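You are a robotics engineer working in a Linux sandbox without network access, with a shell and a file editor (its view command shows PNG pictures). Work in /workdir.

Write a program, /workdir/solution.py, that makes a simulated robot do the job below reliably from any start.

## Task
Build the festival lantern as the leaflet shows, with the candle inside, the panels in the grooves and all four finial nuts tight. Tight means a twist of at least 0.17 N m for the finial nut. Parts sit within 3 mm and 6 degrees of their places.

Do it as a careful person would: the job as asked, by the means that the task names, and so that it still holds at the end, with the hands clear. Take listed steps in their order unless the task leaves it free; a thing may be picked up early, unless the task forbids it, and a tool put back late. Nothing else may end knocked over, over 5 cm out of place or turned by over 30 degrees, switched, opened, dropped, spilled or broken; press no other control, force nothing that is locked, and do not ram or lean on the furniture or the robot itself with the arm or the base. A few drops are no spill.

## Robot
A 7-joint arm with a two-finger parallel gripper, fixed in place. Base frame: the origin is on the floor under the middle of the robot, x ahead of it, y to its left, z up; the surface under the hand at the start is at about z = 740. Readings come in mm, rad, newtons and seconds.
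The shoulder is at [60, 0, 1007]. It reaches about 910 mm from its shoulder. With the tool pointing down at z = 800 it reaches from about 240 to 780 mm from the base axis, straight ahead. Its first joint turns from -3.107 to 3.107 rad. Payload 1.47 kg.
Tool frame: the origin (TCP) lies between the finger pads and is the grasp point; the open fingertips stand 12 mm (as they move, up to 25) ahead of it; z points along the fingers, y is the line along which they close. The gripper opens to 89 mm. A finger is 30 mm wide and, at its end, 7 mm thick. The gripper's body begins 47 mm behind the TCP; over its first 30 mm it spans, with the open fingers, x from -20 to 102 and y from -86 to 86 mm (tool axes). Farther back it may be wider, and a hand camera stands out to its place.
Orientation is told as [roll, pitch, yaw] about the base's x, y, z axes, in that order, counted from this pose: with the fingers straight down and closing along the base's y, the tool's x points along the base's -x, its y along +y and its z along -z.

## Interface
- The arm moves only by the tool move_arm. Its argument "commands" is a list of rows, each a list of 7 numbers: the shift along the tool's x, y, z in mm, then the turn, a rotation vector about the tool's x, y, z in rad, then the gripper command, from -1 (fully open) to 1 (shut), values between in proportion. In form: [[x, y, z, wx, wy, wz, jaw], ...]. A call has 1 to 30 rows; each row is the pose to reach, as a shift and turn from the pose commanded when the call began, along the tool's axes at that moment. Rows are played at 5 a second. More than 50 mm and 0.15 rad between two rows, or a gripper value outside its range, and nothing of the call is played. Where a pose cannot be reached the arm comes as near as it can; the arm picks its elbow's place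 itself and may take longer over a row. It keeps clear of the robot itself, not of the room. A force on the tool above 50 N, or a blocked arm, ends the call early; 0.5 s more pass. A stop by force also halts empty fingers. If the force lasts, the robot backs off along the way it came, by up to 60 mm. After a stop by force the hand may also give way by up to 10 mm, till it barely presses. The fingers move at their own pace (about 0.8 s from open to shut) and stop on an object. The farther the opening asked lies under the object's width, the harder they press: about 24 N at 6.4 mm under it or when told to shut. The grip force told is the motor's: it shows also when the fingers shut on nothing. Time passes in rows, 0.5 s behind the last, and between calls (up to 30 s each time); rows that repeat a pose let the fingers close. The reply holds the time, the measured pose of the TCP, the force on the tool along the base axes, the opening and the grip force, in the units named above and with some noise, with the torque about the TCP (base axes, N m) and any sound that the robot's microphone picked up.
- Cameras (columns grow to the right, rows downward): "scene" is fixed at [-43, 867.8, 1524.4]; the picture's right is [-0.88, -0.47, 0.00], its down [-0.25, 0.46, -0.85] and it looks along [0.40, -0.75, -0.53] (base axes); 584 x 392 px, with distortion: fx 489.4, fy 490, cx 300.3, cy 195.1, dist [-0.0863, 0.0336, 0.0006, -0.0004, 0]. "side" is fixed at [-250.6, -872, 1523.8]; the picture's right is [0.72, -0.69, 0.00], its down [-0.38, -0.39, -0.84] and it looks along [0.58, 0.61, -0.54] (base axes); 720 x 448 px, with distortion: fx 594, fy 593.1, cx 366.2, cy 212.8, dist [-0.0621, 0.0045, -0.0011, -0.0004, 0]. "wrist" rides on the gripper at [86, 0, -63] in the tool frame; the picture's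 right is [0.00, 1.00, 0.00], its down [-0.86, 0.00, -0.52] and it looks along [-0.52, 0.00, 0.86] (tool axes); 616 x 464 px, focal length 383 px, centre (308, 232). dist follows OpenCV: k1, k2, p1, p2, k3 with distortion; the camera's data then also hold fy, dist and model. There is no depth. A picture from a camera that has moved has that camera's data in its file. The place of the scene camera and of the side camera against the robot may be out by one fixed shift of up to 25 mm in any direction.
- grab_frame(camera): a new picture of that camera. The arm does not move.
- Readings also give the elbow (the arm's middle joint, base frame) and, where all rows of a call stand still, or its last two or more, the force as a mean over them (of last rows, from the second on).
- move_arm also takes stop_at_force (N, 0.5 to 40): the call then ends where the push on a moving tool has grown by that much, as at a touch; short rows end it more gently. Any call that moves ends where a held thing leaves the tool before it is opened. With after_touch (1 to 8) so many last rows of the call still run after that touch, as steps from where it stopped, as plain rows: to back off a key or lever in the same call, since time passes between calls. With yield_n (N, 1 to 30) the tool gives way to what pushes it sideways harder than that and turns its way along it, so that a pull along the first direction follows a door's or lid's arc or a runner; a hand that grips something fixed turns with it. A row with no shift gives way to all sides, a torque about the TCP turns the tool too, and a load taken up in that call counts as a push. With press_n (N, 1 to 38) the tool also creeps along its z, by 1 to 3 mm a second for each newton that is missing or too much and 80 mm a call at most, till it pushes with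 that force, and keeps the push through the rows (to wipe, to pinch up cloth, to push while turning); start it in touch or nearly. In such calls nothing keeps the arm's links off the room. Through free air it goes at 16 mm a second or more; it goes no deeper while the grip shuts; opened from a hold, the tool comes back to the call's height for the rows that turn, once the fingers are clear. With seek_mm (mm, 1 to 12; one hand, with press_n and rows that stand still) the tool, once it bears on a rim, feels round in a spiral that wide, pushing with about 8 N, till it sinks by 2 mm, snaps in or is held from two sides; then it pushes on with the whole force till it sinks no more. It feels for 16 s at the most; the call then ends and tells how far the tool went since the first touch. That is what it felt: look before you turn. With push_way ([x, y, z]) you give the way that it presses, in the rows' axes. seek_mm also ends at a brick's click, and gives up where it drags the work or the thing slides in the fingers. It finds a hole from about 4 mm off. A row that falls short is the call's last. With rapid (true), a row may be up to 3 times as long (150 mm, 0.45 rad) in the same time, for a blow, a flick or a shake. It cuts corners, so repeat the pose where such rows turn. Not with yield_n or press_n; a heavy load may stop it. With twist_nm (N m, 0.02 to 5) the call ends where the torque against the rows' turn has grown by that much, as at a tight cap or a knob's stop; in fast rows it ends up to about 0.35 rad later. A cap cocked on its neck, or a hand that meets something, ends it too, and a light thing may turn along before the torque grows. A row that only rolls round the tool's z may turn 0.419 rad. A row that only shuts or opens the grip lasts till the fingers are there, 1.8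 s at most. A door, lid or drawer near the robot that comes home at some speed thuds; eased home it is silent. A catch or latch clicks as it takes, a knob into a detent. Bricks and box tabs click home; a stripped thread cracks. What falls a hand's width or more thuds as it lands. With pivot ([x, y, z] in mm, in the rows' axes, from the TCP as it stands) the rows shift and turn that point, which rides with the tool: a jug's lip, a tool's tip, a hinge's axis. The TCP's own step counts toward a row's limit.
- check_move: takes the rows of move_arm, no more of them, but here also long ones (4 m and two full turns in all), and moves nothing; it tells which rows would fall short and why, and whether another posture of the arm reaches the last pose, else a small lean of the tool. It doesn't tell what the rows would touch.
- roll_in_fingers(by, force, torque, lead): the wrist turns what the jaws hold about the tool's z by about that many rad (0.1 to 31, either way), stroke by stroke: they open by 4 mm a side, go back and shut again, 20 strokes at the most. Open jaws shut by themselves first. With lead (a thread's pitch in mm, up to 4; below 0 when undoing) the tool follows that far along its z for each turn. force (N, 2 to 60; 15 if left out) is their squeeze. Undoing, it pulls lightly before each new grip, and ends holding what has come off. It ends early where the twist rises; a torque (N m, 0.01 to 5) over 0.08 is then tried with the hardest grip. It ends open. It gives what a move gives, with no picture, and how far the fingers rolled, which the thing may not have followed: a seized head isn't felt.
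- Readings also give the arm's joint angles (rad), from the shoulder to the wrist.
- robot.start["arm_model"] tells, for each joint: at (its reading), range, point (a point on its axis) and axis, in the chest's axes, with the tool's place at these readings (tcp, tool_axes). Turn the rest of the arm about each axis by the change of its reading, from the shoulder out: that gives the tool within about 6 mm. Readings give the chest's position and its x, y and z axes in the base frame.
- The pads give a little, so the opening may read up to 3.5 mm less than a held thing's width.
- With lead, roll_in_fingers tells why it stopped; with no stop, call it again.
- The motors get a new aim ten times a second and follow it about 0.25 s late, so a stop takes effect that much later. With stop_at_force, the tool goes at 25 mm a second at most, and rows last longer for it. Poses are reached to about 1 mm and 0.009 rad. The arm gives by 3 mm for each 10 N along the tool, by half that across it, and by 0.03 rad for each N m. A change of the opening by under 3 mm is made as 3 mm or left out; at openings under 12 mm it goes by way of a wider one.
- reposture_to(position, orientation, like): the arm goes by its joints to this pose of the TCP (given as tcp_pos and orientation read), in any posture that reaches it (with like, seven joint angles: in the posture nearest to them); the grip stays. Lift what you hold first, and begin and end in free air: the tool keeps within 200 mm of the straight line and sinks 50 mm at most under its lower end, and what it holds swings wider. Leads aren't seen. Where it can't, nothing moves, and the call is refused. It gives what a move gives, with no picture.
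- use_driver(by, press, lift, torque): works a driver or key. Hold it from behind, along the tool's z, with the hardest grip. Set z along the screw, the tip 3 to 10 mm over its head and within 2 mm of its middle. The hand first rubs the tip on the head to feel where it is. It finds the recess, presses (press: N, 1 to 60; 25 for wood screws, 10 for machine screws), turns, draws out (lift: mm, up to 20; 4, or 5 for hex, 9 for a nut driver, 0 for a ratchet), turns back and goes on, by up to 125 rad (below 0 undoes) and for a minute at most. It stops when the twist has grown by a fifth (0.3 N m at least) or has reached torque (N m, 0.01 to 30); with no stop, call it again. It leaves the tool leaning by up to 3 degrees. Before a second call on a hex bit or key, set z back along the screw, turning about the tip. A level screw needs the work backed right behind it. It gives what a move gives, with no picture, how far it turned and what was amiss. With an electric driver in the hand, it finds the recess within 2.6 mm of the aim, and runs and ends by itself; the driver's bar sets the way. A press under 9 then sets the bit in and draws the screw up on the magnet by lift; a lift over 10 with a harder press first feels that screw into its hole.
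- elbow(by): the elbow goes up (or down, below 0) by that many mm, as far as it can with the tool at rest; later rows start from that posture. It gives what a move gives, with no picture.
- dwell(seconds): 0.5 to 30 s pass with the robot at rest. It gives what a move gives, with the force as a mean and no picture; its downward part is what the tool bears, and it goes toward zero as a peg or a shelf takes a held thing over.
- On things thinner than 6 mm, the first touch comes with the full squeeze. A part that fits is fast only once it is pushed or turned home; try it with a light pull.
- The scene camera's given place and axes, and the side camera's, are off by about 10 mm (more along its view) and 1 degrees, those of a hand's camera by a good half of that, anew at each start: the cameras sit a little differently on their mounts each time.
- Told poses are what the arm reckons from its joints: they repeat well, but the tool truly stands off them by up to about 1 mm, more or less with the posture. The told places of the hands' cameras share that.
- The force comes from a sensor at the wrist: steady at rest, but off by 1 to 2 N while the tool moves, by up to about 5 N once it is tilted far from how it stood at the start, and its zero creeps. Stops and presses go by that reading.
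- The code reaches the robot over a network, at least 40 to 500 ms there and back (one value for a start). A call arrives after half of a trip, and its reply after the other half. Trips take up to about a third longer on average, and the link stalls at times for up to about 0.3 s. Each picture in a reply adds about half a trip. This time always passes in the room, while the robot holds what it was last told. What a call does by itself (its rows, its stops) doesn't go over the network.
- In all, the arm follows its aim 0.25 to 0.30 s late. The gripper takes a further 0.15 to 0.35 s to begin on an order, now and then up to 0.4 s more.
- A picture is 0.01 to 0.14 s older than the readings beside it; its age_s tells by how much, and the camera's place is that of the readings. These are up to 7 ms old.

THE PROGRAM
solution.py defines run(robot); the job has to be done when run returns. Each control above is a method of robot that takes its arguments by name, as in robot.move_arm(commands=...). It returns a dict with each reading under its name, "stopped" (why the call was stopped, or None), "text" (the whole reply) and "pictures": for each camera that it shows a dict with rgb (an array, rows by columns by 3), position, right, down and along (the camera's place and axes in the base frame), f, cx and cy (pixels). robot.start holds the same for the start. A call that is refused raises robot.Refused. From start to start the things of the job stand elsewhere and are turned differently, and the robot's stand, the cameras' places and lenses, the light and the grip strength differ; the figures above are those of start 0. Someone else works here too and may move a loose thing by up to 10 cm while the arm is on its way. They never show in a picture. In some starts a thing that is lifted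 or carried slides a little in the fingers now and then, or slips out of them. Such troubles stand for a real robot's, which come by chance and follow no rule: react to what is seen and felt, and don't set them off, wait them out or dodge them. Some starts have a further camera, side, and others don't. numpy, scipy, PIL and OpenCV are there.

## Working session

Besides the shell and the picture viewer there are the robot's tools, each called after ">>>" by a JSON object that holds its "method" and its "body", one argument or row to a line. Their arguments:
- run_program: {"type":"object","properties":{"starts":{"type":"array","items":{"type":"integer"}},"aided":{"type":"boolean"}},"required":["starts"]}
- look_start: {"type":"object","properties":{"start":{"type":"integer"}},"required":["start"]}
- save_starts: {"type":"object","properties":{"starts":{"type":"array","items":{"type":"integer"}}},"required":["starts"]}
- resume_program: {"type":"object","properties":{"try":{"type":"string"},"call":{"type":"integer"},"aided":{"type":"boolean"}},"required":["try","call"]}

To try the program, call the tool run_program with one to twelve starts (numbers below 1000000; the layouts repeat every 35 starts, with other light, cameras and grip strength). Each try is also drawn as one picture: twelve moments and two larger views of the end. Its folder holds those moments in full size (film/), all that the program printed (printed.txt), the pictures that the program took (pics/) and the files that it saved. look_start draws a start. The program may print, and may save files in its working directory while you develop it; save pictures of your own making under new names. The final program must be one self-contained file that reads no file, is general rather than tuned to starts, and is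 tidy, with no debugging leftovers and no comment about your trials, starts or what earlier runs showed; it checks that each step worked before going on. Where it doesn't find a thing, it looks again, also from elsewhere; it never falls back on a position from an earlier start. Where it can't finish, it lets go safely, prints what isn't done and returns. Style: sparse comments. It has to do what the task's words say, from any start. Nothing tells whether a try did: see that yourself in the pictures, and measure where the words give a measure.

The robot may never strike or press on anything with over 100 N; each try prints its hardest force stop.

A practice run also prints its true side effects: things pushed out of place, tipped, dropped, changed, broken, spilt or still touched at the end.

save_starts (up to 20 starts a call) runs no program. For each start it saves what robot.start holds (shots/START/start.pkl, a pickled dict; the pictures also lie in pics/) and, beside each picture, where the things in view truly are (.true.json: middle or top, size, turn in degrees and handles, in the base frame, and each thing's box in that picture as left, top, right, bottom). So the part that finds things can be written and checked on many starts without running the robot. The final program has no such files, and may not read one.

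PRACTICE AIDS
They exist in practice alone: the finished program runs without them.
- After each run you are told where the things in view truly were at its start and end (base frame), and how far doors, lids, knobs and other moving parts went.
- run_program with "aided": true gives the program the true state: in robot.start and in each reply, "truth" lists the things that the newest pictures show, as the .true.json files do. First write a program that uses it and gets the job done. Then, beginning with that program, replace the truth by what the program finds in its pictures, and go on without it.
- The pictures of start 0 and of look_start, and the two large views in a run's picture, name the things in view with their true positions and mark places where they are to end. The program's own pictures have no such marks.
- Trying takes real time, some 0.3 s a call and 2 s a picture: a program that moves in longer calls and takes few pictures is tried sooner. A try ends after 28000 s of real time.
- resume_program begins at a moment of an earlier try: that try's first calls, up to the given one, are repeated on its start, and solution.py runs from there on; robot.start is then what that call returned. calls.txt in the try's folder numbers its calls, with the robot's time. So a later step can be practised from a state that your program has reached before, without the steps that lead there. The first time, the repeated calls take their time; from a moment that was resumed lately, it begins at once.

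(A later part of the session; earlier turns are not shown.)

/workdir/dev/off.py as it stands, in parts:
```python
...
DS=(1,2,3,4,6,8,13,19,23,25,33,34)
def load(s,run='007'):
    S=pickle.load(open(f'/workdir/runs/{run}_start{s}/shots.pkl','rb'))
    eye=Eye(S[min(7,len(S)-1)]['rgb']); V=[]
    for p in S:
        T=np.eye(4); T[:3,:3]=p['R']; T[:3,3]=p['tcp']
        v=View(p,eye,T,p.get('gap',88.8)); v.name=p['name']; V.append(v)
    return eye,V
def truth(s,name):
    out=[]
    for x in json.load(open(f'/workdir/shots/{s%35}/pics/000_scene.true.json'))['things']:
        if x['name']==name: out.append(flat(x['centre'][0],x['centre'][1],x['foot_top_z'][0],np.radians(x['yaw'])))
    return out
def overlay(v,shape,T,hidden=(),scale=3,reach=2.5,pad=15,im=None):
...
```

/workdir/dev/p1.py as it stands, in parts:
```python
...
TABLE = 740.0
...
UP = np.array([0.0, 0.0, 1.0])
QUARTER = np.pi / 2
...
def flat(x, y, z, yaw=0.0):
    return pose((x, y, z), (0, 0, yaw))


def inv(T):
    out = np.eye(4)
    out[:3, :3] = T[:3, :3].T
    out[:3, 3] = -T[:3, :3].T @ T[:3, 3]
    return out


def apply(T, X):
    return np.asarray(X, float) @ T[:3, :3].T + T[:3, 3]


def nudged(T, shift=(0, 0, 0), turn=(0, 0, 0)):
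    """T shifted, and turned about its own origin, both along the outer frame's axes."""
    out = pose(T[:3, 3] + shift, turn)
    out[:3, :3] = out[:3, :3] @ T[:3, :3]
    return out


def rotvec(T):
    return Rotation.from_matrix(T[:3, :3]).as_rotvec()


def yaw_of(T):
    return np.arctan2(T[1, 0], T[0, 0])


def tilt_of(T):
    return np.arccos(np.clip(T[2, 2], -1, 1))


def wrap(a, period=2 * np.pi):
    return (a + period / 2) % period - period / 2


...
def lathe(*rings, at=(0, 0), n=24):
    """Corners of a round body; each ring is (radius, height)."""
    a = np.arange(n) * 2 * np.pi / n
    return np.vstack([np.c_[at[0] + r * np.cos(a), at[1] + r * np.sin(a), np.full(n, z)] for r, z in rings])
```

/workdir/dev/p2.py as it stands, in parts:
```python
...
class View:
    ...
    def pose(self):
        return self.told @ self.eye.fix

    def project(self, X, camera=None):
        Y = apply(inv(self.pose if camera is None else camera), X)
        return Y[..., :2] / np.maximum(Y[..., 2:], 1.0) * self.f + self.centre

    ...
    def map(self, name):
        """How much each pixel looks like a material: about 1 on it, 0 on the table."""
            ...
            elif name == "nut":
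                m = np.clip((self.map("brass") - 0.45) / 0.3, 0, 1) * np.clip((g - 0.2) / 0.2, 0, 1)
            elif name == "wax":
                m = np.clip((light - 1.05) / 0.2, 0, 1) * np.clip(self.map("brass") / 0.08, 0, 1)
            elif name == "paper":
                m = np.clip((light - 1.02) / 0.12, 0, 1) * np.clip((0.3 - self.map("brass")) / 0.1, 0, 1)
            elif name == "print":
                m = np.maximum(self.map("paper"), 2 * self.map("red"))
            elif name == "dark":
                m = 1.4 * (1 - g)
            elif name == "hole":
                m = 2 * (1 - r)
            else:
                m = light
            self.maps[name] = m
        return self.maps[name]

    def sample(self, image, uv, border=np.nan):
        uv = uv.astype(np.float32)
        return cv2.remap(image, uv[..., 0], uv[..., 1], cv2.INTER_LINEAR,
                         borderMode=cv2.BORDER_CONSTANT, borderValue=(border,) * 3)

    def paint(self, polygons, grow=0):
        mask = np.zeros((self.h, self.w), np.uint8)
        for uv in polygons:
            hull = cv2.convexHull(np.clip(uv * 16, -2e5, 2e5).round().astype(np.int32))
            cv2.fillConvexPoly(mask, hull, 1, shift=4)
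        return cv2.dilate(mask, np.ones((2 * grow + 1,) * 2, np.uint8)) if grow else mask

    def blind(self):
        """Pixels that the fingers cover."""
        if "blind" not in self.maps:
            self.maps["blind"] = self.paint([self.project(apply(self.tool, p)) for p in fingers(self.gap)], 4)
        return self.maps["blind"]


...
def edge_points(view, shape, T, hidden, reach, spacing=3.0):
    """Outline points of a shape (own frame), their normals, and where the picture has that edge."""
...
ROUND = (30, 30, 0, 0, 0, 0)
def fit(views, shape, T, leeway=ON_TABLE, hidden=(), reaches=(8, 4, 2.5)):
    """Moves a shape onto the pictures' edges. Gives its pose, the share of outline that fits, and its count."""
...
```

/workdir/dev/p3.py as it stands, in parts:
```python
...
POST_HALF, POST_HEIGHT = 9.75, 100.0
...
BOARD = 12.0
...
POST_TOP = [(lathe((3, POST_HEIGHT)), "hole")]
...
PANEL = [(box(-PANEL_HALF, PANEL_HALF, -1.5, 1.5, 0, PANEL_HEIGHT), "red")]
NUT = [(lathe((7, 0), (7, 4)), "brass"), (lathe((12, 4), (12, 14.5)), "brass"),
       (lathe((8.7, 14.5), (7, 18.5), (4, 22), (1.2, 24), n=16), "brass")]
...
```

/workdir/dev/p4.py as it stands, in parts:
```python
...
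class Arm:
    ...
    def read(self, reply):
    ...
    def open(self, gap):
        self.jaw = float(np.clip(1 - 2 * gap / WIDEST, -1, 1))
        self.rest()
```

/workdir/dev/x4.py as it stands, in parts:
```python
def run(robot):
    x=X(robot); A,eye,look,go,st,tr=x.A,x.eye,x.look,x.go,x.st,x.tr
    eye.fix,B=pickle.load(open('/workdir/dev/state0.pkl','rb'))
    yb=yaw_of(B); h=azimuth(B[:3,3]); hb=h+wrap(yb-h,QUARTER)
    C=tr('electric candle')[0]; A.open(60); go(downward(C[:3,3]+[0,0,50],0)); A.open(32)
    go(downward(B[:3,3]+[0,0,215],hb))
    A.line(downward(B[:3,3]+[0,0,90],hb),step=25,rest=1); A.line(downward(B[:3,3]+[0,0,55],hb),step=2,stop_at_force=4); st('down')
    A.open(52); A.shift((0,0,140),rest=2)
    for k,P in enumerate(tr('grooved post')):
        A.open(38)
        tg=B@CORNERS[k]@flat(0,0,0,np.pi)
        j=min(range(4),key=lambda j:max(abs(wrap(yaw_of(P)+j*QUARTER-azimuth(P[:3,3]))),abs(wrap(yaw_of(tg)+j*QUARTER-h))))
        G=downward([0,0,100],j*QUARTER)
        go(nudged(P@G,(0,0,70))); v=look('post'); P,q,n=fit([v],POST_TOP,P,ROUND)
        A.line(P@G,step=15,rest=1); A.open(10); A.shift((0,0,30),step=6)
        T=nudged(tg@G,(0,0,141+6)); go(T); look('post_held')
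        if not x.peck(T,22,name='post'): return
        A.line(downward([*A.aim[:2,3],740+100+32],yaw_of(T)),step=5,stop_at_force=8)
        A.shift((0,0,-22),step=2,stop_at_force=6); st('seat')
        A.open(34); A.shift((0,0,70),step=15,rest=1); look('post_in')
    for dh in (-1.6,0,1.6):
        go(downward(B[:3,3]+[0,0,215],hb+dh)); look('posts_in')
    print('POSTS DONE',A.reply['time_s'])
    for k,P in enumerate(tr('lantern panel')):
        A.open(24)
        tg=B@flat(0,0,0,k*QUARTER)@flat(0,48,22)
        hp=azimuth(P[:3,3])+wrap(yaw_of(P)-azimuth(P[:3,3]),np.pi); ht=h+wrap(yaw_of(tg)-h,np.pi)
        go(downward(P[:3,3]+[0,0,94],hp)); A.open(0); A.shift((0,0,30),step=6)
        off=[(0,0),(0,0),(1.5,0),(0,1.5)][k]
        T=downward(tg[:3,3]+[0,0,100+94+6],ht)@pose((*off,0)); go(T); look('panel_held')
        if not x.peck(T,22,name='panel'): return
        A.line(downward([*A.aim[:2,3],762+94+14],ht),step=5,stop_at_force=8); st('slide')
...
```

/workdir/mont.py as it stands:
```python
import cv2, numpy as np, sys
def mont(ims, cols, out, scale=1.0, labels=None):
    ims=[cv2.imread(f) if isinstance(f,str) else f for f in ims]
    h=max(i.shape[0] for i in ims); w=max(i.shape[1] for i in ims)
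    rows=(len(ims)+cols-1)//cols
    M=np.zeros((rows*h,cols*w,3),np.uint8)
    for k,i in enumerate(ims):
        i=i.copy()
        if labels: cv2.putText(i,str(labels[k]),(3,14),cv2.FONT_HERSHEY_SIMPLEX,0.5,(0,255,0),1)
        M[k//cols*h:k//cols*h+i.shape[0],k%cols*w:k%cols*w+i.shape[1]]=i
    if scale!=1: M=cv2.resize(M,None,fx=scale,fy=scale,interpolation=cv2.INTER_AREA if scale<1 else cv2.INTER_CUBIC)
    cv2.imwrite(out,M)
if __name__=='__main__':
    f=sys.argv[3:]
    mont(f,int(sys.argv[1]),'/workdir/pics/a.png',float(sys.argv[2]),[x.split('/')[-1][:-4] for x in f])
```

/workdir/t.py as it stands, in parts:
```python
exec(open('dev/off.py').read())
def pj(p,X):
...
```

View /workdir/pics/a.png

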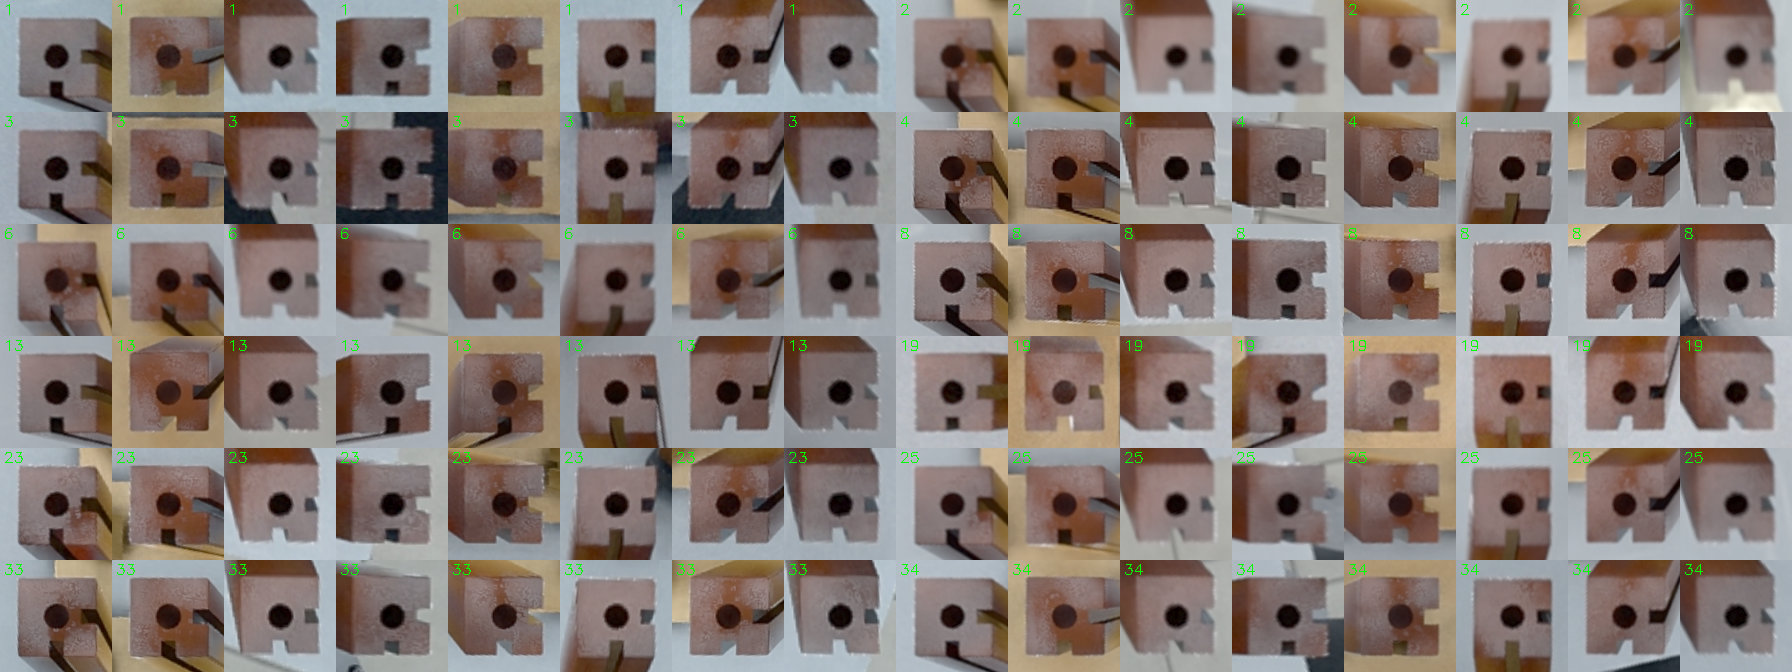

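```bash
cd /workdir && cat >> dev/p3.py <<'EOF'


def groove_side(views, post, turns):
    """The post turned so that its grooves lie on its x and y sides, and how clearly they show."""
    def colour(v, T, x, y):
        X = np.stack(np.meshgrid(x, y, [POST_HEIGHT]), -1).reshape(len(y), -1, 3)
        return v.sample(v.rgb, v.project(apply(T, X)), 0).mean((0, 1)) / v.white

    def notch(v, T):
        inside, *flanks = (colour(v, T, np.linspace(6.9, 8.9, 4), y + np.linspace(-1, 1, 4)) for y in (0, -4, 4))
        return np.sqrt(min(np.linalg.norm(inside - flank) for flank in flanks))

    def side(v, T):
        within, beyond = (np.array([colour(v, T, [x], y + np.linspace(-1, 1, 3)) for y in (-7, 7)]) for x in (9.0, 10.8))
        return np.sqrt(np.linalg.norm(within - beyond, axis=1)).mean()

    scores = []
    for turn in turns:
        sides = [post @ flat(0, 0, 0, turn + k * QUARTER) for k in range(4)]
        notches, outline = (np.mean([[f(v, T) for T in sides] for v in views], 0) for f in (notch, side))
        scores.append((notches[0] + notches[1] - notches[2] - notches[3], outline.sum()))
    best = np.argmax(np.sum(scores, 1))
    return post @ flat(0, 0, 0, turns[best]), scores[best][0]
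EOF
python3 - <<'EOF'
exec(open('dev/off.py').read())
import time
CAL=pickle.load(open('dev/cal.pkl','rb')); ALL=pickle.load(open('dev/all.pkl','rb'))
def tru(s,name): return [flat(x['centre'][0],x['centre'][1],x['foot_top_z'][0],np.radians(x['yaw'])) for x in ALL[s%35] if x['name']==name]
for s in DS:
    eye,V=load(s); eye.fix=CAL[s][0]; W=[v for v in V if v.name=='post']
    print(s,end=' ')
    for P in tru(s,'grooved post')[:4]:
        for vs in ([W[0]],[W[1]],W):
            Q,q,n=fit(vs,POST_TOP,P,ROUND,reaches=(6,4,2.5)); t=time.time()
            R,m=groove_side(vs,Q,np.arange(0,2*np.pi,np.radians(4))+0.02)
            print(f'{np.degrees(wrap(yaw_of(R)-yaw_of(P))):.0f}/{m:.2f}',end=' ')
        print('|',end=' ')
    print(round(time.time()-t,2))
ims=[]
for s in DS:
    eye,V=load(s); eye.fix=CAL[s][0]; W=[v for v in V if v.name=='panel']
    Ps=tru(s,'lantern panel')[:4]; v=W[0]; im=v.rgb[:,:,::-1].copy()
    print(s,len(W),v.tool[:3,3],round(np.degrees(wrap(yaw_of(v.tool)-yaw_of(Ps[0])))),end=' ')
    for i,P in enumerate(Ps):
        hid=[apply(O,PANEL[0][0]) for O in Ps if O is not P]
        Q,q,n=fit([v],PANEL,nudged(P,(2,-2,0),(0,0,.02)),(30,30,0,0.02,0.02,0.1),hid); D=inv(P)@Q
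        print(apply(D,[0,0,94])[:2],np.degrees(rotvec(D)).round(1),round(q,1),n,end=' | ')
        X,N,F,Wt=edge_points(v,PANEL,Q,hid,2.5)
        for u in v.project(apply(Q,X)): cv2.circle(im,tuple(u.round().astype(int)),1,(0,255,0),-1)
    print(); ims.append(im)
mont(ims[:6],3,'pics/a.png',1,[str(s) for s in DS])
EOF
```

```text
1 1/1.42 5/0.61 1/0.97 | 1/0.36 1/1.14 1/0.76 | 1/0.74 -3/1.51 1/1.09 | 1/1.36 1/0.61 1/0.98 | 0.23
2 1/1.11 93/0.73 1/0.78 | 1/0.96 -3/1.02 1/0.92 | 1/1.08 -3/0.74 1/0.72 | -3/0.88 1/0.91 1/0.83 | 0.24
3 1/1.32 -91/0.73 1/0.78 | -3/0.40 1/1.32 1/0.78 | 1/0.96 1/1.01 1/0.91 | 1/1.26 1/0.82 1/1.04 | 0.23
4 1/1.18 1/0.55 1/0.87 | -3/1.06 1/1.11 -3/1.01 | 1/1.01 -3/0.82 1/0.75 | 1/1.13 1/0.85 1/1.00 | 0.23
6 1/1.11 1/0.56 1/0.87 | 1/0.82 -3/1.08 -3/0.91 | 1/1.22 1/0.55 1/0.84 | -3/0.74 1/1.08 1/0.88 | 0.23
8 1/1.30 5/0.77 1/0.92 | 1/0.77 -3/1.15 1/0.82 | 1/1.12 -3/1.23 1/1.03 | 1/1.38 1/0.71 -3/1.09 | 0.23
13 1/1.23 1/0.76 1/1.00 | -3/0.48 1/1.41 1/0.89 | 1/0.48 -3/1.40 -3/0.86 | 1/1.11 1/0.52 1/0.86 | 0.23
19 1/1.35 1/0.77 1/1.03 | -3/0.98 1/0.86 -3/0.95 | -3/0.72 -3/1.39 -3/1.12 | 1/1.27 1/0.72 1/0.97 | 0.26
23 1/1.12 1/0.51 1/0.75 | 1/0.82 1/1.44 1/1.09 | 1/1.18 1/0.97 1/0.92 | 1/1.22 1/0.95 1/1.12 | 0.25
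25 1/1.27 1/0.64 1/0.95 | -3/0.61 -3/0.91 -3/0.75 | 1/0.71 -3/1.20 1/0.82 | 1/0.77 1/0.88 1/0.87 | 0.26
33 1/1.05 93/0.52 1/0.76 | 1/0.85 -3/1.30 -3/1.06 | 1/1.23 -3/0.88 1/0.91 | 1/0.94 1/1.07 1/1.03 | 0.24
34 1/1.33 5/0.51 1/0.84 | 1/0.25 1/1.24 1/0.71 | 1/0.46 -3/1.37 1/0.84 | 1/0.85 1/0.75 1/0.86 | 0.23
1 1 [693.8 235.9 938.2] 0 [-0.22  0.4 ] [-0.9  1.  -0.2] 0.8 126 | [-4.42 -0.  ] [-2.3  0.3  0.4] 0.6 87 | [ 0.27 -1.1 ] [2.  0.8 0.4] 0.9 122 | [ 0.03 -0.92] [ 2.4  0.7 -0. ] 0.6 95 | 
2 1 [569.  298.2 938.3] 0 [ 0.12 -0.56] [-1.5  1.5 -0.5] 0.8 126 | [ 0.67 -0.29] [0.5 1.2 0.1] 0.9 122 | [ 1.7 -1.3] [ 1.5 -0.1  0.1] 0.8 114 | [ 0.43 -2.3 ] [3.9 1.6 0.8] 0.8 120 | 
3 1 [ 510.4 -304.8  938.7] 0 [ 0.38 -0.99] [-1.4  1.5 -0.7] 0.8 127 | [ 1.17 -0.35] [ 0.4  1.2 -0. ] 0.9 129 | [ 2.58 -1.62] [ 1.3 -0.2  0. ] 0.9 121 | [ 0.54 -2.22] [3.6 1.6 0.7] 0.8 123 | 
4 1 [531.4 266.8 938.4] 0 [ 0.47 -0.34] [-0.9  1.6 -0.6] 0.9 120 | [1.4  0.14] [ 0.9  0.8 -0.1] 0.9 119 | [ 1.18 -1.05] [ 1.5  0.5 -0.1] 0.9 122 | [-0.07 -1.53] [3.7 1.9 0.5] 0.9 119 | 
6 1 [486.5 153.  938.9] 0 [0.71 0.12] [-1.2  1.3 -0.5] 0.8 116 | [1.89 0.17] [0.8 1.1 0.1] 0.9 125 | [ 1.07 -1.28] [1.8 0.8 0.2] 0.8 107 | [ 0.22 -1.1 ] [4.1 1.7 0.9] 0.9 127 | 
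8 1 [ 520.1 -259.1  938. ] 0 [ 0.34 -0.58] [-1.5  1.6 -0.7] 0.8 130 | [ 1.03 -0.16] [ 0.3  1.1 -0.3] 0.9 128 | [-0.96 -1.87] [ 3.9 -0.3 -1.7] 0.4 57 | [ 0.41 -1.8 ] [3.5 1.6 0.5] 0.8 125 | 
13 1 [684.  261.7 939.1] 0 [-0.19 -0.33] [-1.5  1.8 -0.5] 0.8 123 | [ 1.55 -0.1 ] [ 0.4  1.3 -0.2] 0.9 129 | [ 1.43 -1.47] [1.3 0.6 0.1] 0.9 124 | [ 0.84 -1.76] [3.4 1.7 0.7] 0.8 112 | 
19 1 [586.5 319.7 938.5] 0 [ 1.36 -0.44] [-1.3  1.6 -0.8] 0.8 109 | [ 2.25 -0.66] [ 0.4  1.3 -0.6] 0.7 100 | [ 3.18 -2.09] [ 1.5  0.5 -0.2] 0.9 118 | [ 1.84 -1.94] [3.6 1.5 0.4] 0.8 115 | 
23 1 [660.3 257.8 939. ] 0 [ 0.59 -0.58] [-1.4  1.9 -0.8] 0.8 122 | [ 1.35 -0.19] [ 0.3  1.1 -0.1] 0.8 118 | [ 2.19 -2.12] [1.3 0.1 0.1] 0.8 116 | [ 0.54 -2.01] [3.5 1.9 0.8] 0.8 116 | 
25 1 [599.4 402.3 939.4] 0 [ 0.36 -0.77] [-1.6  1.4 -0.1] 0.8 122 | [ 1.34 -0.52] [0.4 1.  0.1] 0.9 123 | [ 2.41 -1.74] [1.4 0.6 0.4] 0.7 102 | [ 1.03 -2.41] [3.6 1.3 0.7] 0.8 121 | 
33 1 [614.2 259.6 938.9] 0 [ 0.32 -0.33] [-1.3  1.6 -0.2] 0.9 131 | [ 0.95 -1.31] [0.6 1.2 0.3] 1.0 133 | [ 0.99 -1.68] [1.5 0.7 0.4] 0.9 124 | [ 0.08 -2.25] [3.7 1.7 1.1] 0.8 121 | 
34 1 [567.9 258.7 938.2] 0 [-0.48 -0.47] [-1.4  1.5 -1. ] 0.8 125 | [ 0.57 -0.39] [ 0.4  1.1 -0.5] 0.8 119 | [ 0.57 -1.26] [ 1.5  0.7 -0.4] 0.9 121 | [-0.54 -1.45] [3.7 1.8 0.2] 0.8 122 | 
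```

View /workdir/pics/a.png

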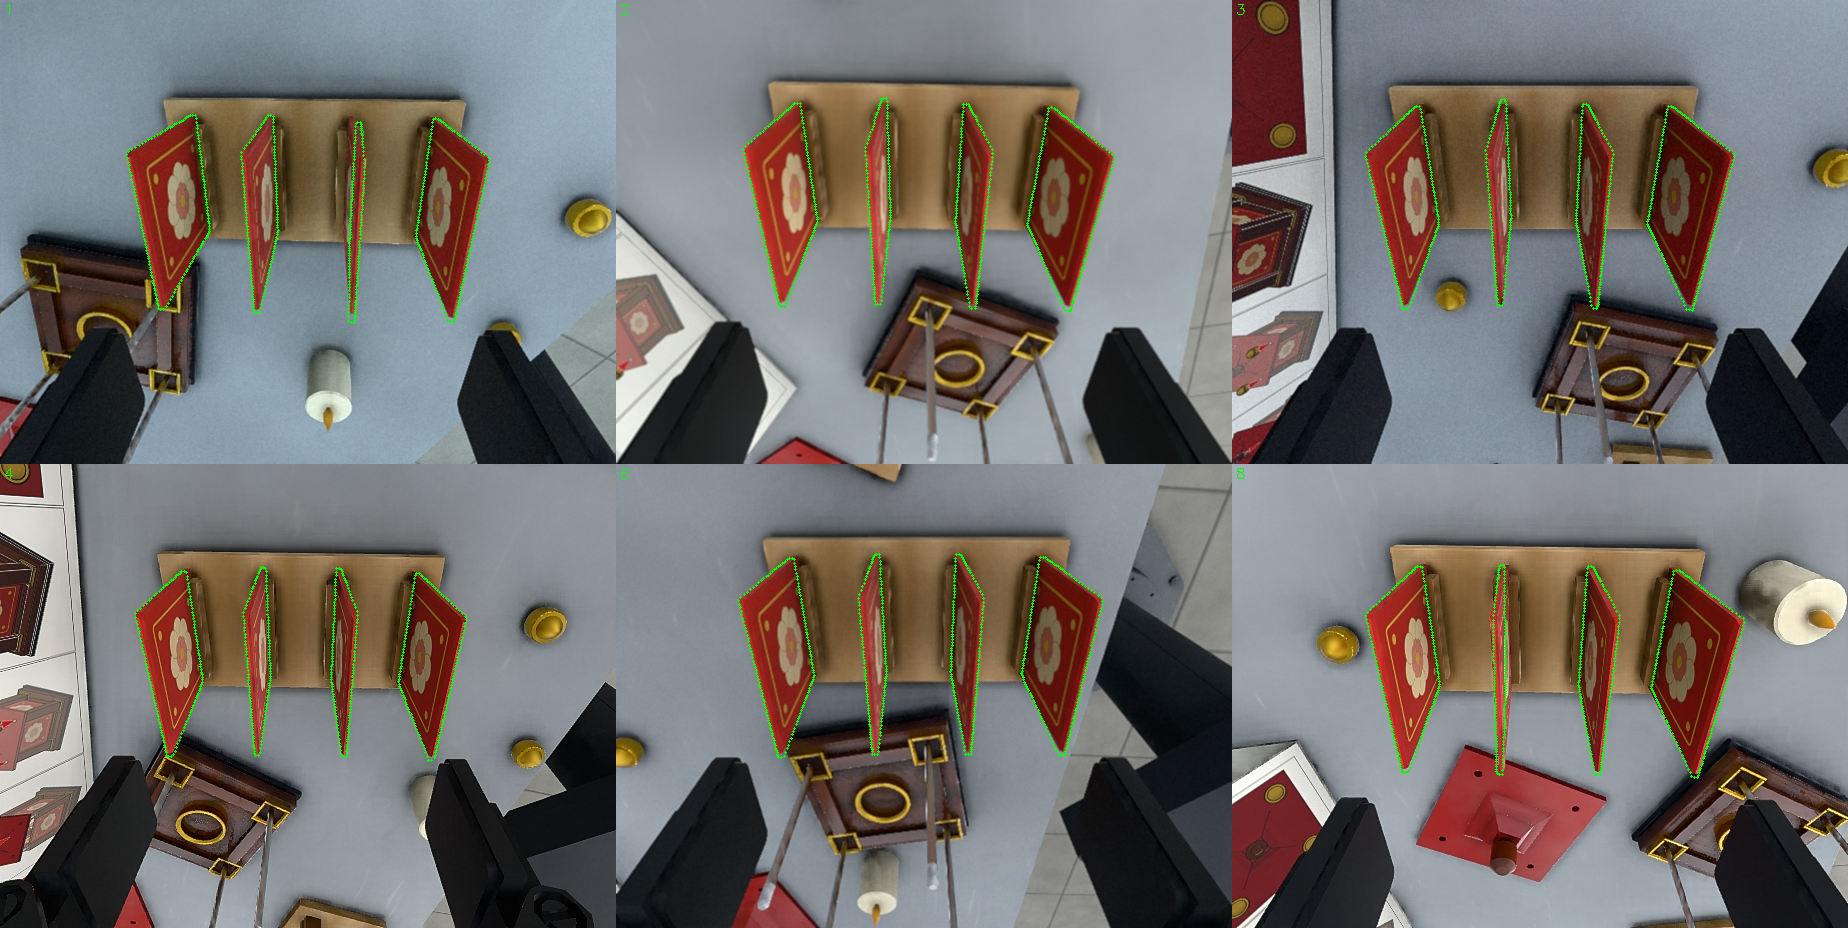

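```bash
cd /workdir && cat >> dev/p3.py <<'EOF'


def overlap(view, shape, T, material):
    """How well a shape's silhouette and a material's patch cover each other, 0 to 1."""
    outlines = [view.project(apply(T, corners)) for corners, m in shape if m]
    inside, near = view.paint(outlines) > 0, view.paint(outlines, 6) > 0
    seen = near & (view.blind() == 0)
    patch = np.clip(view.map(material)[seen], 0, 1)
    return patch[inside[seen]].sum() / max(np.maximum(patch, inside[seen]).sum(), 1)


def nut_pose(views, guess):
    """A nut's pose, upright or tipped over, and the share of its outline that fits."""
    centre = np.array([0, 0, 10.5])
    ball = [(lathe(*[(12.3 * np.sin(a), 12.3 * np.cos(a)) for a in np.linspace(0.2, 2.94, 7)], n=12), "brass")]
    starts = [pose(guess[:3, 3] + (0, 0, z)) for z in (11, 11 + BOARD)]
    middle = max((fit(views, ball, T, (15, 15, 15, 0, 0, 0), reaches=(14, 8, 5)) for T in starts), key=lambda f: f[1])[0]
    middle = fit(views, ball, middle, (15, 15, 15, 0, 0, 0), reaches=(5,))[0]
    turns = [(0, 0, 0)] + [tilt * np.array([np.cos(a), np.sin(a), 0])
                           for tilt in (0.73, 1.57, 2.41) for a in np.arange(12) * np.pi / 6]
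    centred = [(corners - centre, m) for corners, m in NUT]
    tries = sorted((pose(middle[:3, 3], w) for w in turns),
                   key=lambda T: -sum(overlap(v, centred, T, "nut") for v in views))
    fits = [fit(views, centred, T, (5, 5, 5, 0.2, 0.2, 0.2), reaches=(4, 2.5, 2.5)) for T in [middle] + tries[:7]]
    T, share, _ = max(fits, key=lambda f: f[1])
    return T @ pose(-centre), share, [(round(np.degrees(tilt_of(f[0]))), round(f[1], 2)) for f in fits]
EOF
python3 - <<'EOF'
exec(open('dev/off.py').read())
import time
CAL=pickle.load(open('dev/cal.pkl','rb')); ALL=pickle.load(open('dev/all.pkl','rb'))
ims=[];L=[]
for s in DS:
    eye,V=load(s); eye.fix=CAL[s][0]; W=[v for v in V if v.name=='nut']
    nuts=[x for x in ALL[s] if x['name']=='finial nut']
    done=[]
    for x in nuts:
        c=np.array(x['centre'])
        if any(np.linalg.norm(c-d)<5 for d in done): continue
        done.append(c)
        vs=[v for v in W if np.linalg.norm(np.cross(c-v.tool[:3,3],v.tool[:3,2]))<20]
        if len(vs)<2: continue
        t=time.time(); T,q,f=nut_pose(vs,flat(c[0]+2,c[1]-2,740))
        print(s,len(vs),x['tilt'],'->',round(np.degrees(tilt_of(T))),apply(T,[0,0,12])-c,round(q,2),f,round(time.time()-t,1))
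        for v in vs[:3]: ims.append(cv2.resize(overlay(v,NUT,T,scale=3,pad=8),(200,200))); L.append(f"{s} {x['tilt']}")
mont(ims,9,'pics/a.png',1,L)
EOF
```

```text
Traceback (most recent call last):
  File "<stdin>", line 18, in <module>
  File "/workdir/mont.py", line 4, in mont
    h=max(i.shape[0] for i in ims); w=max(i.shape[1] for i in ims)
ValueError: max() iterable argument is empty
```

View /workdir/pics/a.png

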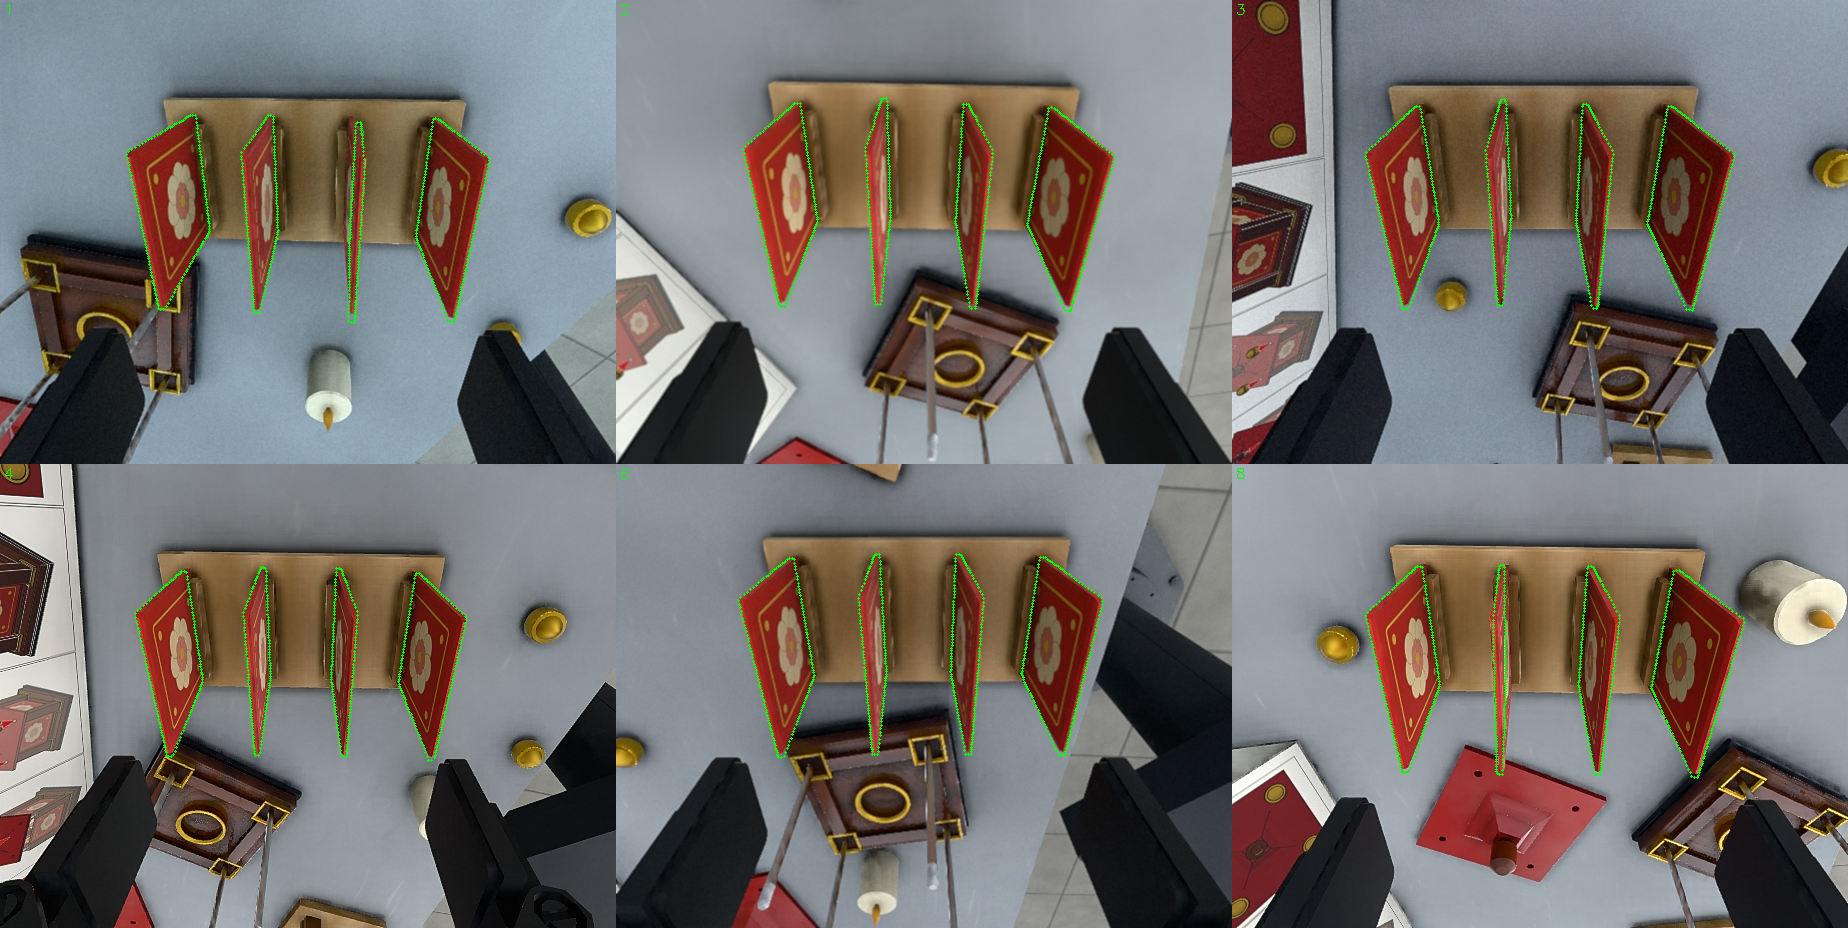

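```bash
cd /workdir && python3 - <<'EOF'
exec(open('dev/off.py').read())
ALL=pickle.load(open('dev/all.pkl','rb'))
for s in (1,4,13):
    eye,V=load(s)
    print(s,[(v.name,v.tool[:3,3].round(),round(np.degrees(yaw_of(v.tool)))) for v in V if v.name.startswith('nut')])
    print([(x['centre'],x['tilt']) for x in ALL[s] if x['name']=='finial nut'])
EOF
```

```text
1 [('nut', array([775.,  -2., 894.]), -55), ('nut', array([774.,  62., 893.]), 60)]
[([783.0, 30.0, 750.0], 138), ([515.0, 132.0, 752.0], 0), ([755.0, 13.0, 752.0], 0), ([611.0, 69.0, 752.0], 0)]
4 [('nut', array([595.,  54., 906.]), -48), ('nut', array([584., 119., 906.]), 66)]
[([433.0, 121.0, 752.0], 0), ([569.0, 84.0, 764.0], 0), ([319.0, 162.0, 752.0], 0), ([694.0, 232.0, 752.0], 0)]
13 [('nut', array([771.,  89., 896.]), -48), ('nut', array([759., 153., 895.]), 68)]
[([861.0, 50.0, 752.0], 0), ([733.0, 84.0, 752.0], 0), ([773.0, 123.0, 752.0], 90), ([526.0, 126.0, 752.0], 0)]
```

```bash
cd /workdir && cat > dev/t_nut.py <<'EOF'
exec(open('dev/off.py').read())
import time
CAL=pickle.load(open('dev/cal.pkl','rb')); ALL=pickle.load(open('dev/all.pkl','rb'))
ims=[];L=[]
for s in DS:
    eye,V=load(s); eye.fix=CAL[s][0]; W=[v for v in V if v.name=='nut']
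    nuts=[x for x in ALL[s] if x['name']=='finial nut']
    done=[]
    for x in nuts:
        c=np.array(x['centre'])
        if any(np.linalg.norm(c-d)<5 for d in done): continue
        done.append(c)
        vs=[v for v in W if (np.abs(v.project(c)-[308,200])<[270,160]).all() and not v.blind()[tuple(v.project(c).astype(int)[::-1])]]
        if len(vs)<2: continue
        t=time.time(); T,q,f=nut_pose(vs,flat(c[0]+2,c[1]-2,740))
        print(s,len(vs),x['tilt'],'->',round(np.degrees(tilt_of(T))),apply(T,[0,0,12])-c,round(q,2),f,round(time.time()-t,1))
        for v in vs[:2]: ims.append(cv2.resize(overlay(v,NUT,T,scale=3,pad=8),(170,170))); L.append(f"{s} {x['tilt']}")
mont(ims,10,'pics/a.png',1,L)
EOF
python3 dev/t_nut.py
```

```text
1 2 138 -> 86 [ 1.89 -0.38  0.22] 0.64 [(1, np.float64(0.61)), (87, np.float64(0.56)), (82, np.float64(0.49)), (95, np.float64(0.62)), (97, np.float64(0.51)), (88, np.float64(0.48)), (86, np.float64(0.64)), (94, np.float64(0.53))] 0.1
1 2 0 -> 40 [-0.97 -0.15  0.65] 0.74 [(16, np.float64(0.63)), (98, np.float64(0.65)), (88, np.float64(0.56)), (89, np.float64(0.49)), (91, np.float64(0.57)), (40, np.float64(0.74)), (96, np.float64(0.61)), (87, np.float64(0.62))] 0.1
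2 2 0 -> 142 [ 0.94 -1.9  -4.17] 0.7 [(4, np.float64(0.65)), (94, np.float64(0.58)), (87, np.float64(0.59)), (142, np.float64(0.7)), (142, np.float64(0.61)), (37, np.float64(0.57)), (32, np.float64(0.56)), (96, np.float64(0.62))] 0.1
2 2 138 -> 90 [ 2.92 -0.44  1.16] 0.6 [(15, np.float64(0.53)), (94, np.float64(0.54)), (98, np.float64(0.49)), (96, np.float64(0.54)), (82, np.float64(0.52)), (79, np.float64(0.57)), (90, np.float64(0.6)), (93, np.float64(0.53))] 0.1
4 2 0 -> 3 [ 0.17  0.31 -1.09] 0.74 [(3, np.float64(0.74)), (144, np.float64(0.57)), (145, np.float64(0.62)), (146, np.float64(0.64)), (92, np.float64(0.66)), (34, np.float64(0.68)), (93, np.float64(0.69)), (44, np.float64(0.57))] 0.1
4 2 0 -> 37 [0.77 1.1  0.21] 0.83 [(11, np.float64(0.82)), (37, np.float64(0.83)), (34, np.float64(0.71)), (37, np.float64(0.73)), (97, np.float64(0.67)), (92, np.float64(0.6)), (82, np.float64(0.65)), (38, np.float64(0.65))] 0.1
6 2 42 -> 11 [ 0.54  1.16 -1.38] 0.85 [(11, np.float64(0.85)), (95, np.float64(0.53)), (87, np.float64(0.63)), (89, np.float64(0.51)), (96, np.float64(0.53)), (85, np.float64(0.62)), (40, np.float64(0.84)), (142, np.float64(0.56))] 0.1
6 2 0 -> 5 [ 1.07 -0.44 -0.49] 0.84 [(5, np.float64(0.84)), (80, np.float64(0.52)), (90, np.float64(0.42)), (83, np.float64(0.53)), (42, np.float64(0.68)), (84, np.float64(0.55)), (139, np.float64(0.65)), (82, np.float64(0.56))] 0.1
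13 2 0 -> 11 [-0.48 -0.71  0.48] 0.82 [(11, np.float64(0.82)), (98, np.float64(0.63)), (94, np.float64(0.59)), (40, np.float64(0.63)), (37, np.float64(0.65)), (87, np.float64(0.64)), (40, np.float64(0.82)), (87, np.float64(0.54))] 0.1
13 2 90 -> 94 [ 0.05  0.2  -0.93] 0.74 [(6, np.float64(0.49)), (94, np.float64(0.74)), (91, np.float64(0.47)), (92, np.float64(0.63)), (88, np.float64(0.46)), (86, np.float64(0.58)), (86, np.float64(0.46)), (94, np.float64(0.51))] 0.1
19 2 0 -> 39 [ 2.06 -1.54  0.35] 0.88 [(11, np.float64(0.79)), (32, np.float64(0.69)), (38, np.float64(0.76)), (33, np.float64(0.63)), (100, np.float64(0.66)), (39, np.float64(0.88)), (11, np.float64(0.79)), (40, np.float64(0.76))] 0.1
33 2 138 -> 142 [ 0.24  0.83 -1.23] 0.76 [(9, np.float64(0.69)), (99, np.float64(0.6)), (84, np.float64(0.6)), (94, np.float64(0.6)), (87, np.float64(0.51)), (88, np.float64(0.66)), (93, np.float64(0.55)), (142, np.float64(0.76))] 0.1
34 2 42 -> 11 [-0.6  -0.2  -0.68] 0.76 [(11, np.float64(0.76)), (94, np.float64(0.54)), (89, np.float64(0.62)), (89, np.float64(0.59)), (139, np.float64(0.66)), (146, np.float64(0.61)), (88, np.float64(0.54)), (141, np.float64(0.6))] 0.1
34 2 0 -> 15 [-0.06  0.24  0.62] 0.83 [(15, np.float64(0.83)), (88, np.float64(0.66)), (93, np.float64(0.53)), (88, np.float64(0.52)), (81, np.float64(0.6)), (87, np.float64(0.58)), (87, np.float64(0.57)), (88, np.float64(0.54))] 0.1
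```

View /workdir/pics/a.png

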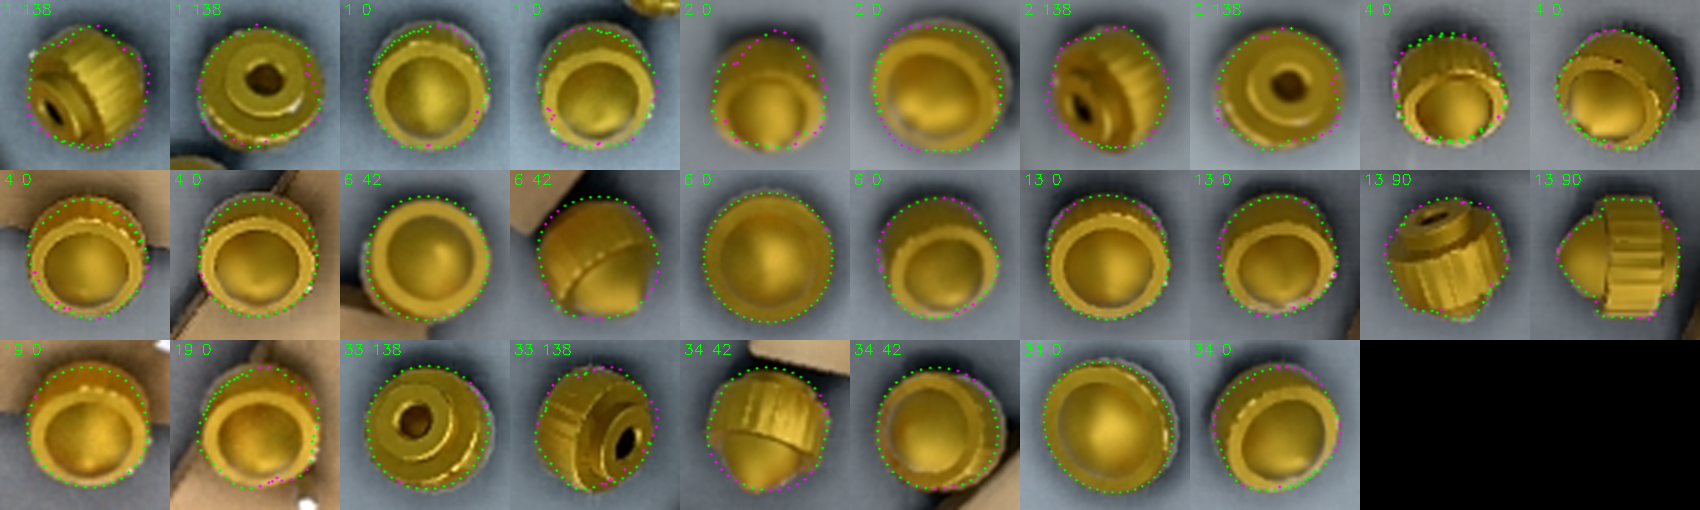

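```bash
cd /workdir && python3 - <<'EOF'
s=open('dev/p3.py').read()
s=s[:s.index('def overlap(')]+'''NUT_RIMS = lathe((3, 0), (7, 0), (7, 4), (12, 4), (12, 14.5), (8.8, 14.5), n=28) - (0, 0, 10.5)
NUT_PROFILE = np.array([[0, 3.99, 4, 14.5, 14.51, 18.5, 22, 24], [7, 7, 12, 12, 8.7, 7, 4, 0]]) - [[10.5], [0.4]]
BALL = [(lathe(*[(12.3 * np.sin(a), 12.3 * np.cos(a)) for a in np.linspace(0.2, 2.94, 7)], n=12), "brass")]


def nut_likeness(views, states):
    """How well the rims of a nut lie on edges, for rows of its middle's x, y, z and its tilt about x and y."""
    R = Rotation.from_rotvec(np.c_[states[:, 3:], np.zeros(len(states))]).as_matrix()
    X = NUT_RIMS @ R.transpose(0, 2, 1) + states[:, None, :3]
    ahead = X + 0.05 * np.cross(UP, NUT_RIMS) @ R.transpose(0, 2, 1)
    total = 0
    for v in views:
        sight = ((v.pose[:3, 3] - states[:, :3])[:, None] @ R) - NUT_RIMS
        sight /= np.linalg.norm(sight, axis=2, keepdims=True)
        Y = NUT_RIMS[:, None] + sight[:, :, None] * np.array([1, 2, 3.5, 5, 7, 10, 13])[:, None]
        seen = ~(np.hypot(Y[..., 0], Y[..., 1]) < np.interp(Y[..., 2], *NUT_PROFILE, left=0)).any(2)
        uv = v.project(X)
        along = v.project(ahead) - uv
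        length = np.linalg.norm(along, axis=2, keepdims=True)
        along /= length
        across = along[..., ::-1] * [1, -1]
        change = [sum(np.abs(v.sample(v.map(m), uv + 1.2 * d, 0) - v.sample(v.map(m), uv - 1.2 * d, 0)) * gain
                      for m, gain in (("shade", 1), ("brass", 0.5))) for d in (across, along)]
        edge = np.tanh(np.maximum(change[0] - change[1], 0) / 0.15) - 0.35
        dark = np.clip((0.4 - v.sample(v.map("gold"), v.project(X[:, None, :28].mean(2)), 1)[:, 0]) / 0.15, -1, 1)
        scale = np.linalg.norm(v.pose[:3, 3] - states[0, :3]) / v.f
        total += (edge * seen * length[..., 0]).sum(1) * scale + 4 * dark * (sight[:, 0, 2] < -0.25)
    return total / len(views)


def nut_pose(views, guess):
    """A nut's pose, upright or tipped over, and how well it fits."""
    leeway = (15, 15, 15, 0, 0, 0)
    fits = [fit(views, BALL, pose((*guess[:2, 3], TABLE + z)), leeway, reaches=(14, 8, 5, 5)) for z in (11, 11 + BOARD)]
    middle = max(fits, key=lambda f: f[1])[0][:3, 3]
    states = np.array([[*middle, tilt * np.cos(a), tilt * np.sin(a)]
                       for tilt in (0, 0.4, 0.73, 1.15, 1.57, 2.0, 2.41, 2.8)
                       for a in np.linspace(0, 2 * np.pi, 1 + int(24 * np.sin(tilt)), endpoint=False)])
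    steps = np.vstack([np.zeros(5), np.eye(5), -np.eye(5)]) * [1, 1, 1, 0.1, 0.1]
    for size, keep in ((1.2, 200), (1, 30), (1, 12), (0.7, 8), (0.7, 6), (0.5, 4), (0.5, 4), (0.3, 2), (0.3, 2)):
        tries = states[:keep, None] + size * steps
        scores = nut_likeness(views, tries.reshape(-1, 5)).reshape(len(tries), -1)
        order = np.argsort(-scores.max(1))
        states = tries[order, scores.argmax(1)[order]]
    return pose(states[0, :3], (*states[0, 3:], 0)) @ pose((0, 0, -10.5)), scores.max()
'''
open('dev/p3.py','w').write(s)
s=open('dev/p2.py').read()
s=s.replace('''            elif name == "dark":''','''            elif name == "gold":
                m = (r + g) / 2
            elif name == "shade":
                m = np.log(self.map("gold") + 0.15)
            elif name == "dark":''')
open('dev/p2.py','w').write(s)
s=open('dev/t_nut.py').read()
s=s.replace("T,q,f=nut_pose","f=0;T,q=nut_pose").replace("overlay(v,NUT,T,scale=3,pad=8)","ov(v,T)").replace("ims=[];L=[]","""ims=[];L=[]
def ov(v,T):
    c=v.project(apply(T,[0,0,10.5])).round().astype(int); x0,y0=np.maximum(c-32,0)
    im=cv2.resize(v.rgb[y0:y0+64,x0:x0+64,::-1],None,fx=4,fy=4,interpolation=cv2.INTER_CUBIC)
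    k=slice(0,56) if (inv(T)@v.pose)[2,3]<0 else slice(112,168)
    for u in v.project(apply(T,NUT_RIMS[k]+[0,0,10.5])): cv2.circle(im,tuple(((u-[x0,y0]+.5)*4).astype(int)),1,(255,0,0),-1)
    return im""")
open('dev/t_nut.py','w').write(s)
EOF
python3 dev/t_nut.py
```

```text
1 2 138 -> 143 [ 0.71  0.04 -0.41] 19.17 0 0.4
1 2 0 -> 1 [ 0.39 -0.26  0.16] 21.55 0 0.3
2 2 0 -> 2 [ 1.   -0.8  -0.03] 16.4 0 0.3
2 2 138 -> 148 [ 0.62  0.16 -1.43] 20.82 0 0.2
4 2 0 -> 6 [-0.06  0.57 -0.8 ] 16.41 0 0.3
4 2 0 -> 6 [-0.23 -0.03 -0.5 ] 20.56 0 0.2
6 2 42 -> 24 [ 1.11 -0.01 -1.27] 15.56 0 0.3
6 2 0 -> 3 [ 0.87 -0.46  0.12] 20.03 0 0.3
13 2 0 -> 2 [-1.01 -0.28  0.51] 22.11 0 0.3
13 2 90 -> 16 [ 1.14 -1.11 -0.29] 10.83 0 0.3
19 2 0 -> 5 [ 0.48 -1.05  0.08] 20.48 0 0.3
33 2 138 -> 138 [-0.98 -0.09 -1.65] 20.68 0 0.3
34 2 42 -> 17 [-0.75  0.22 -1.82] 14.14 0 0.3
34 2 0 -> 2 [-0.06  1.02 -0.27] 21.67 0 0.3
```

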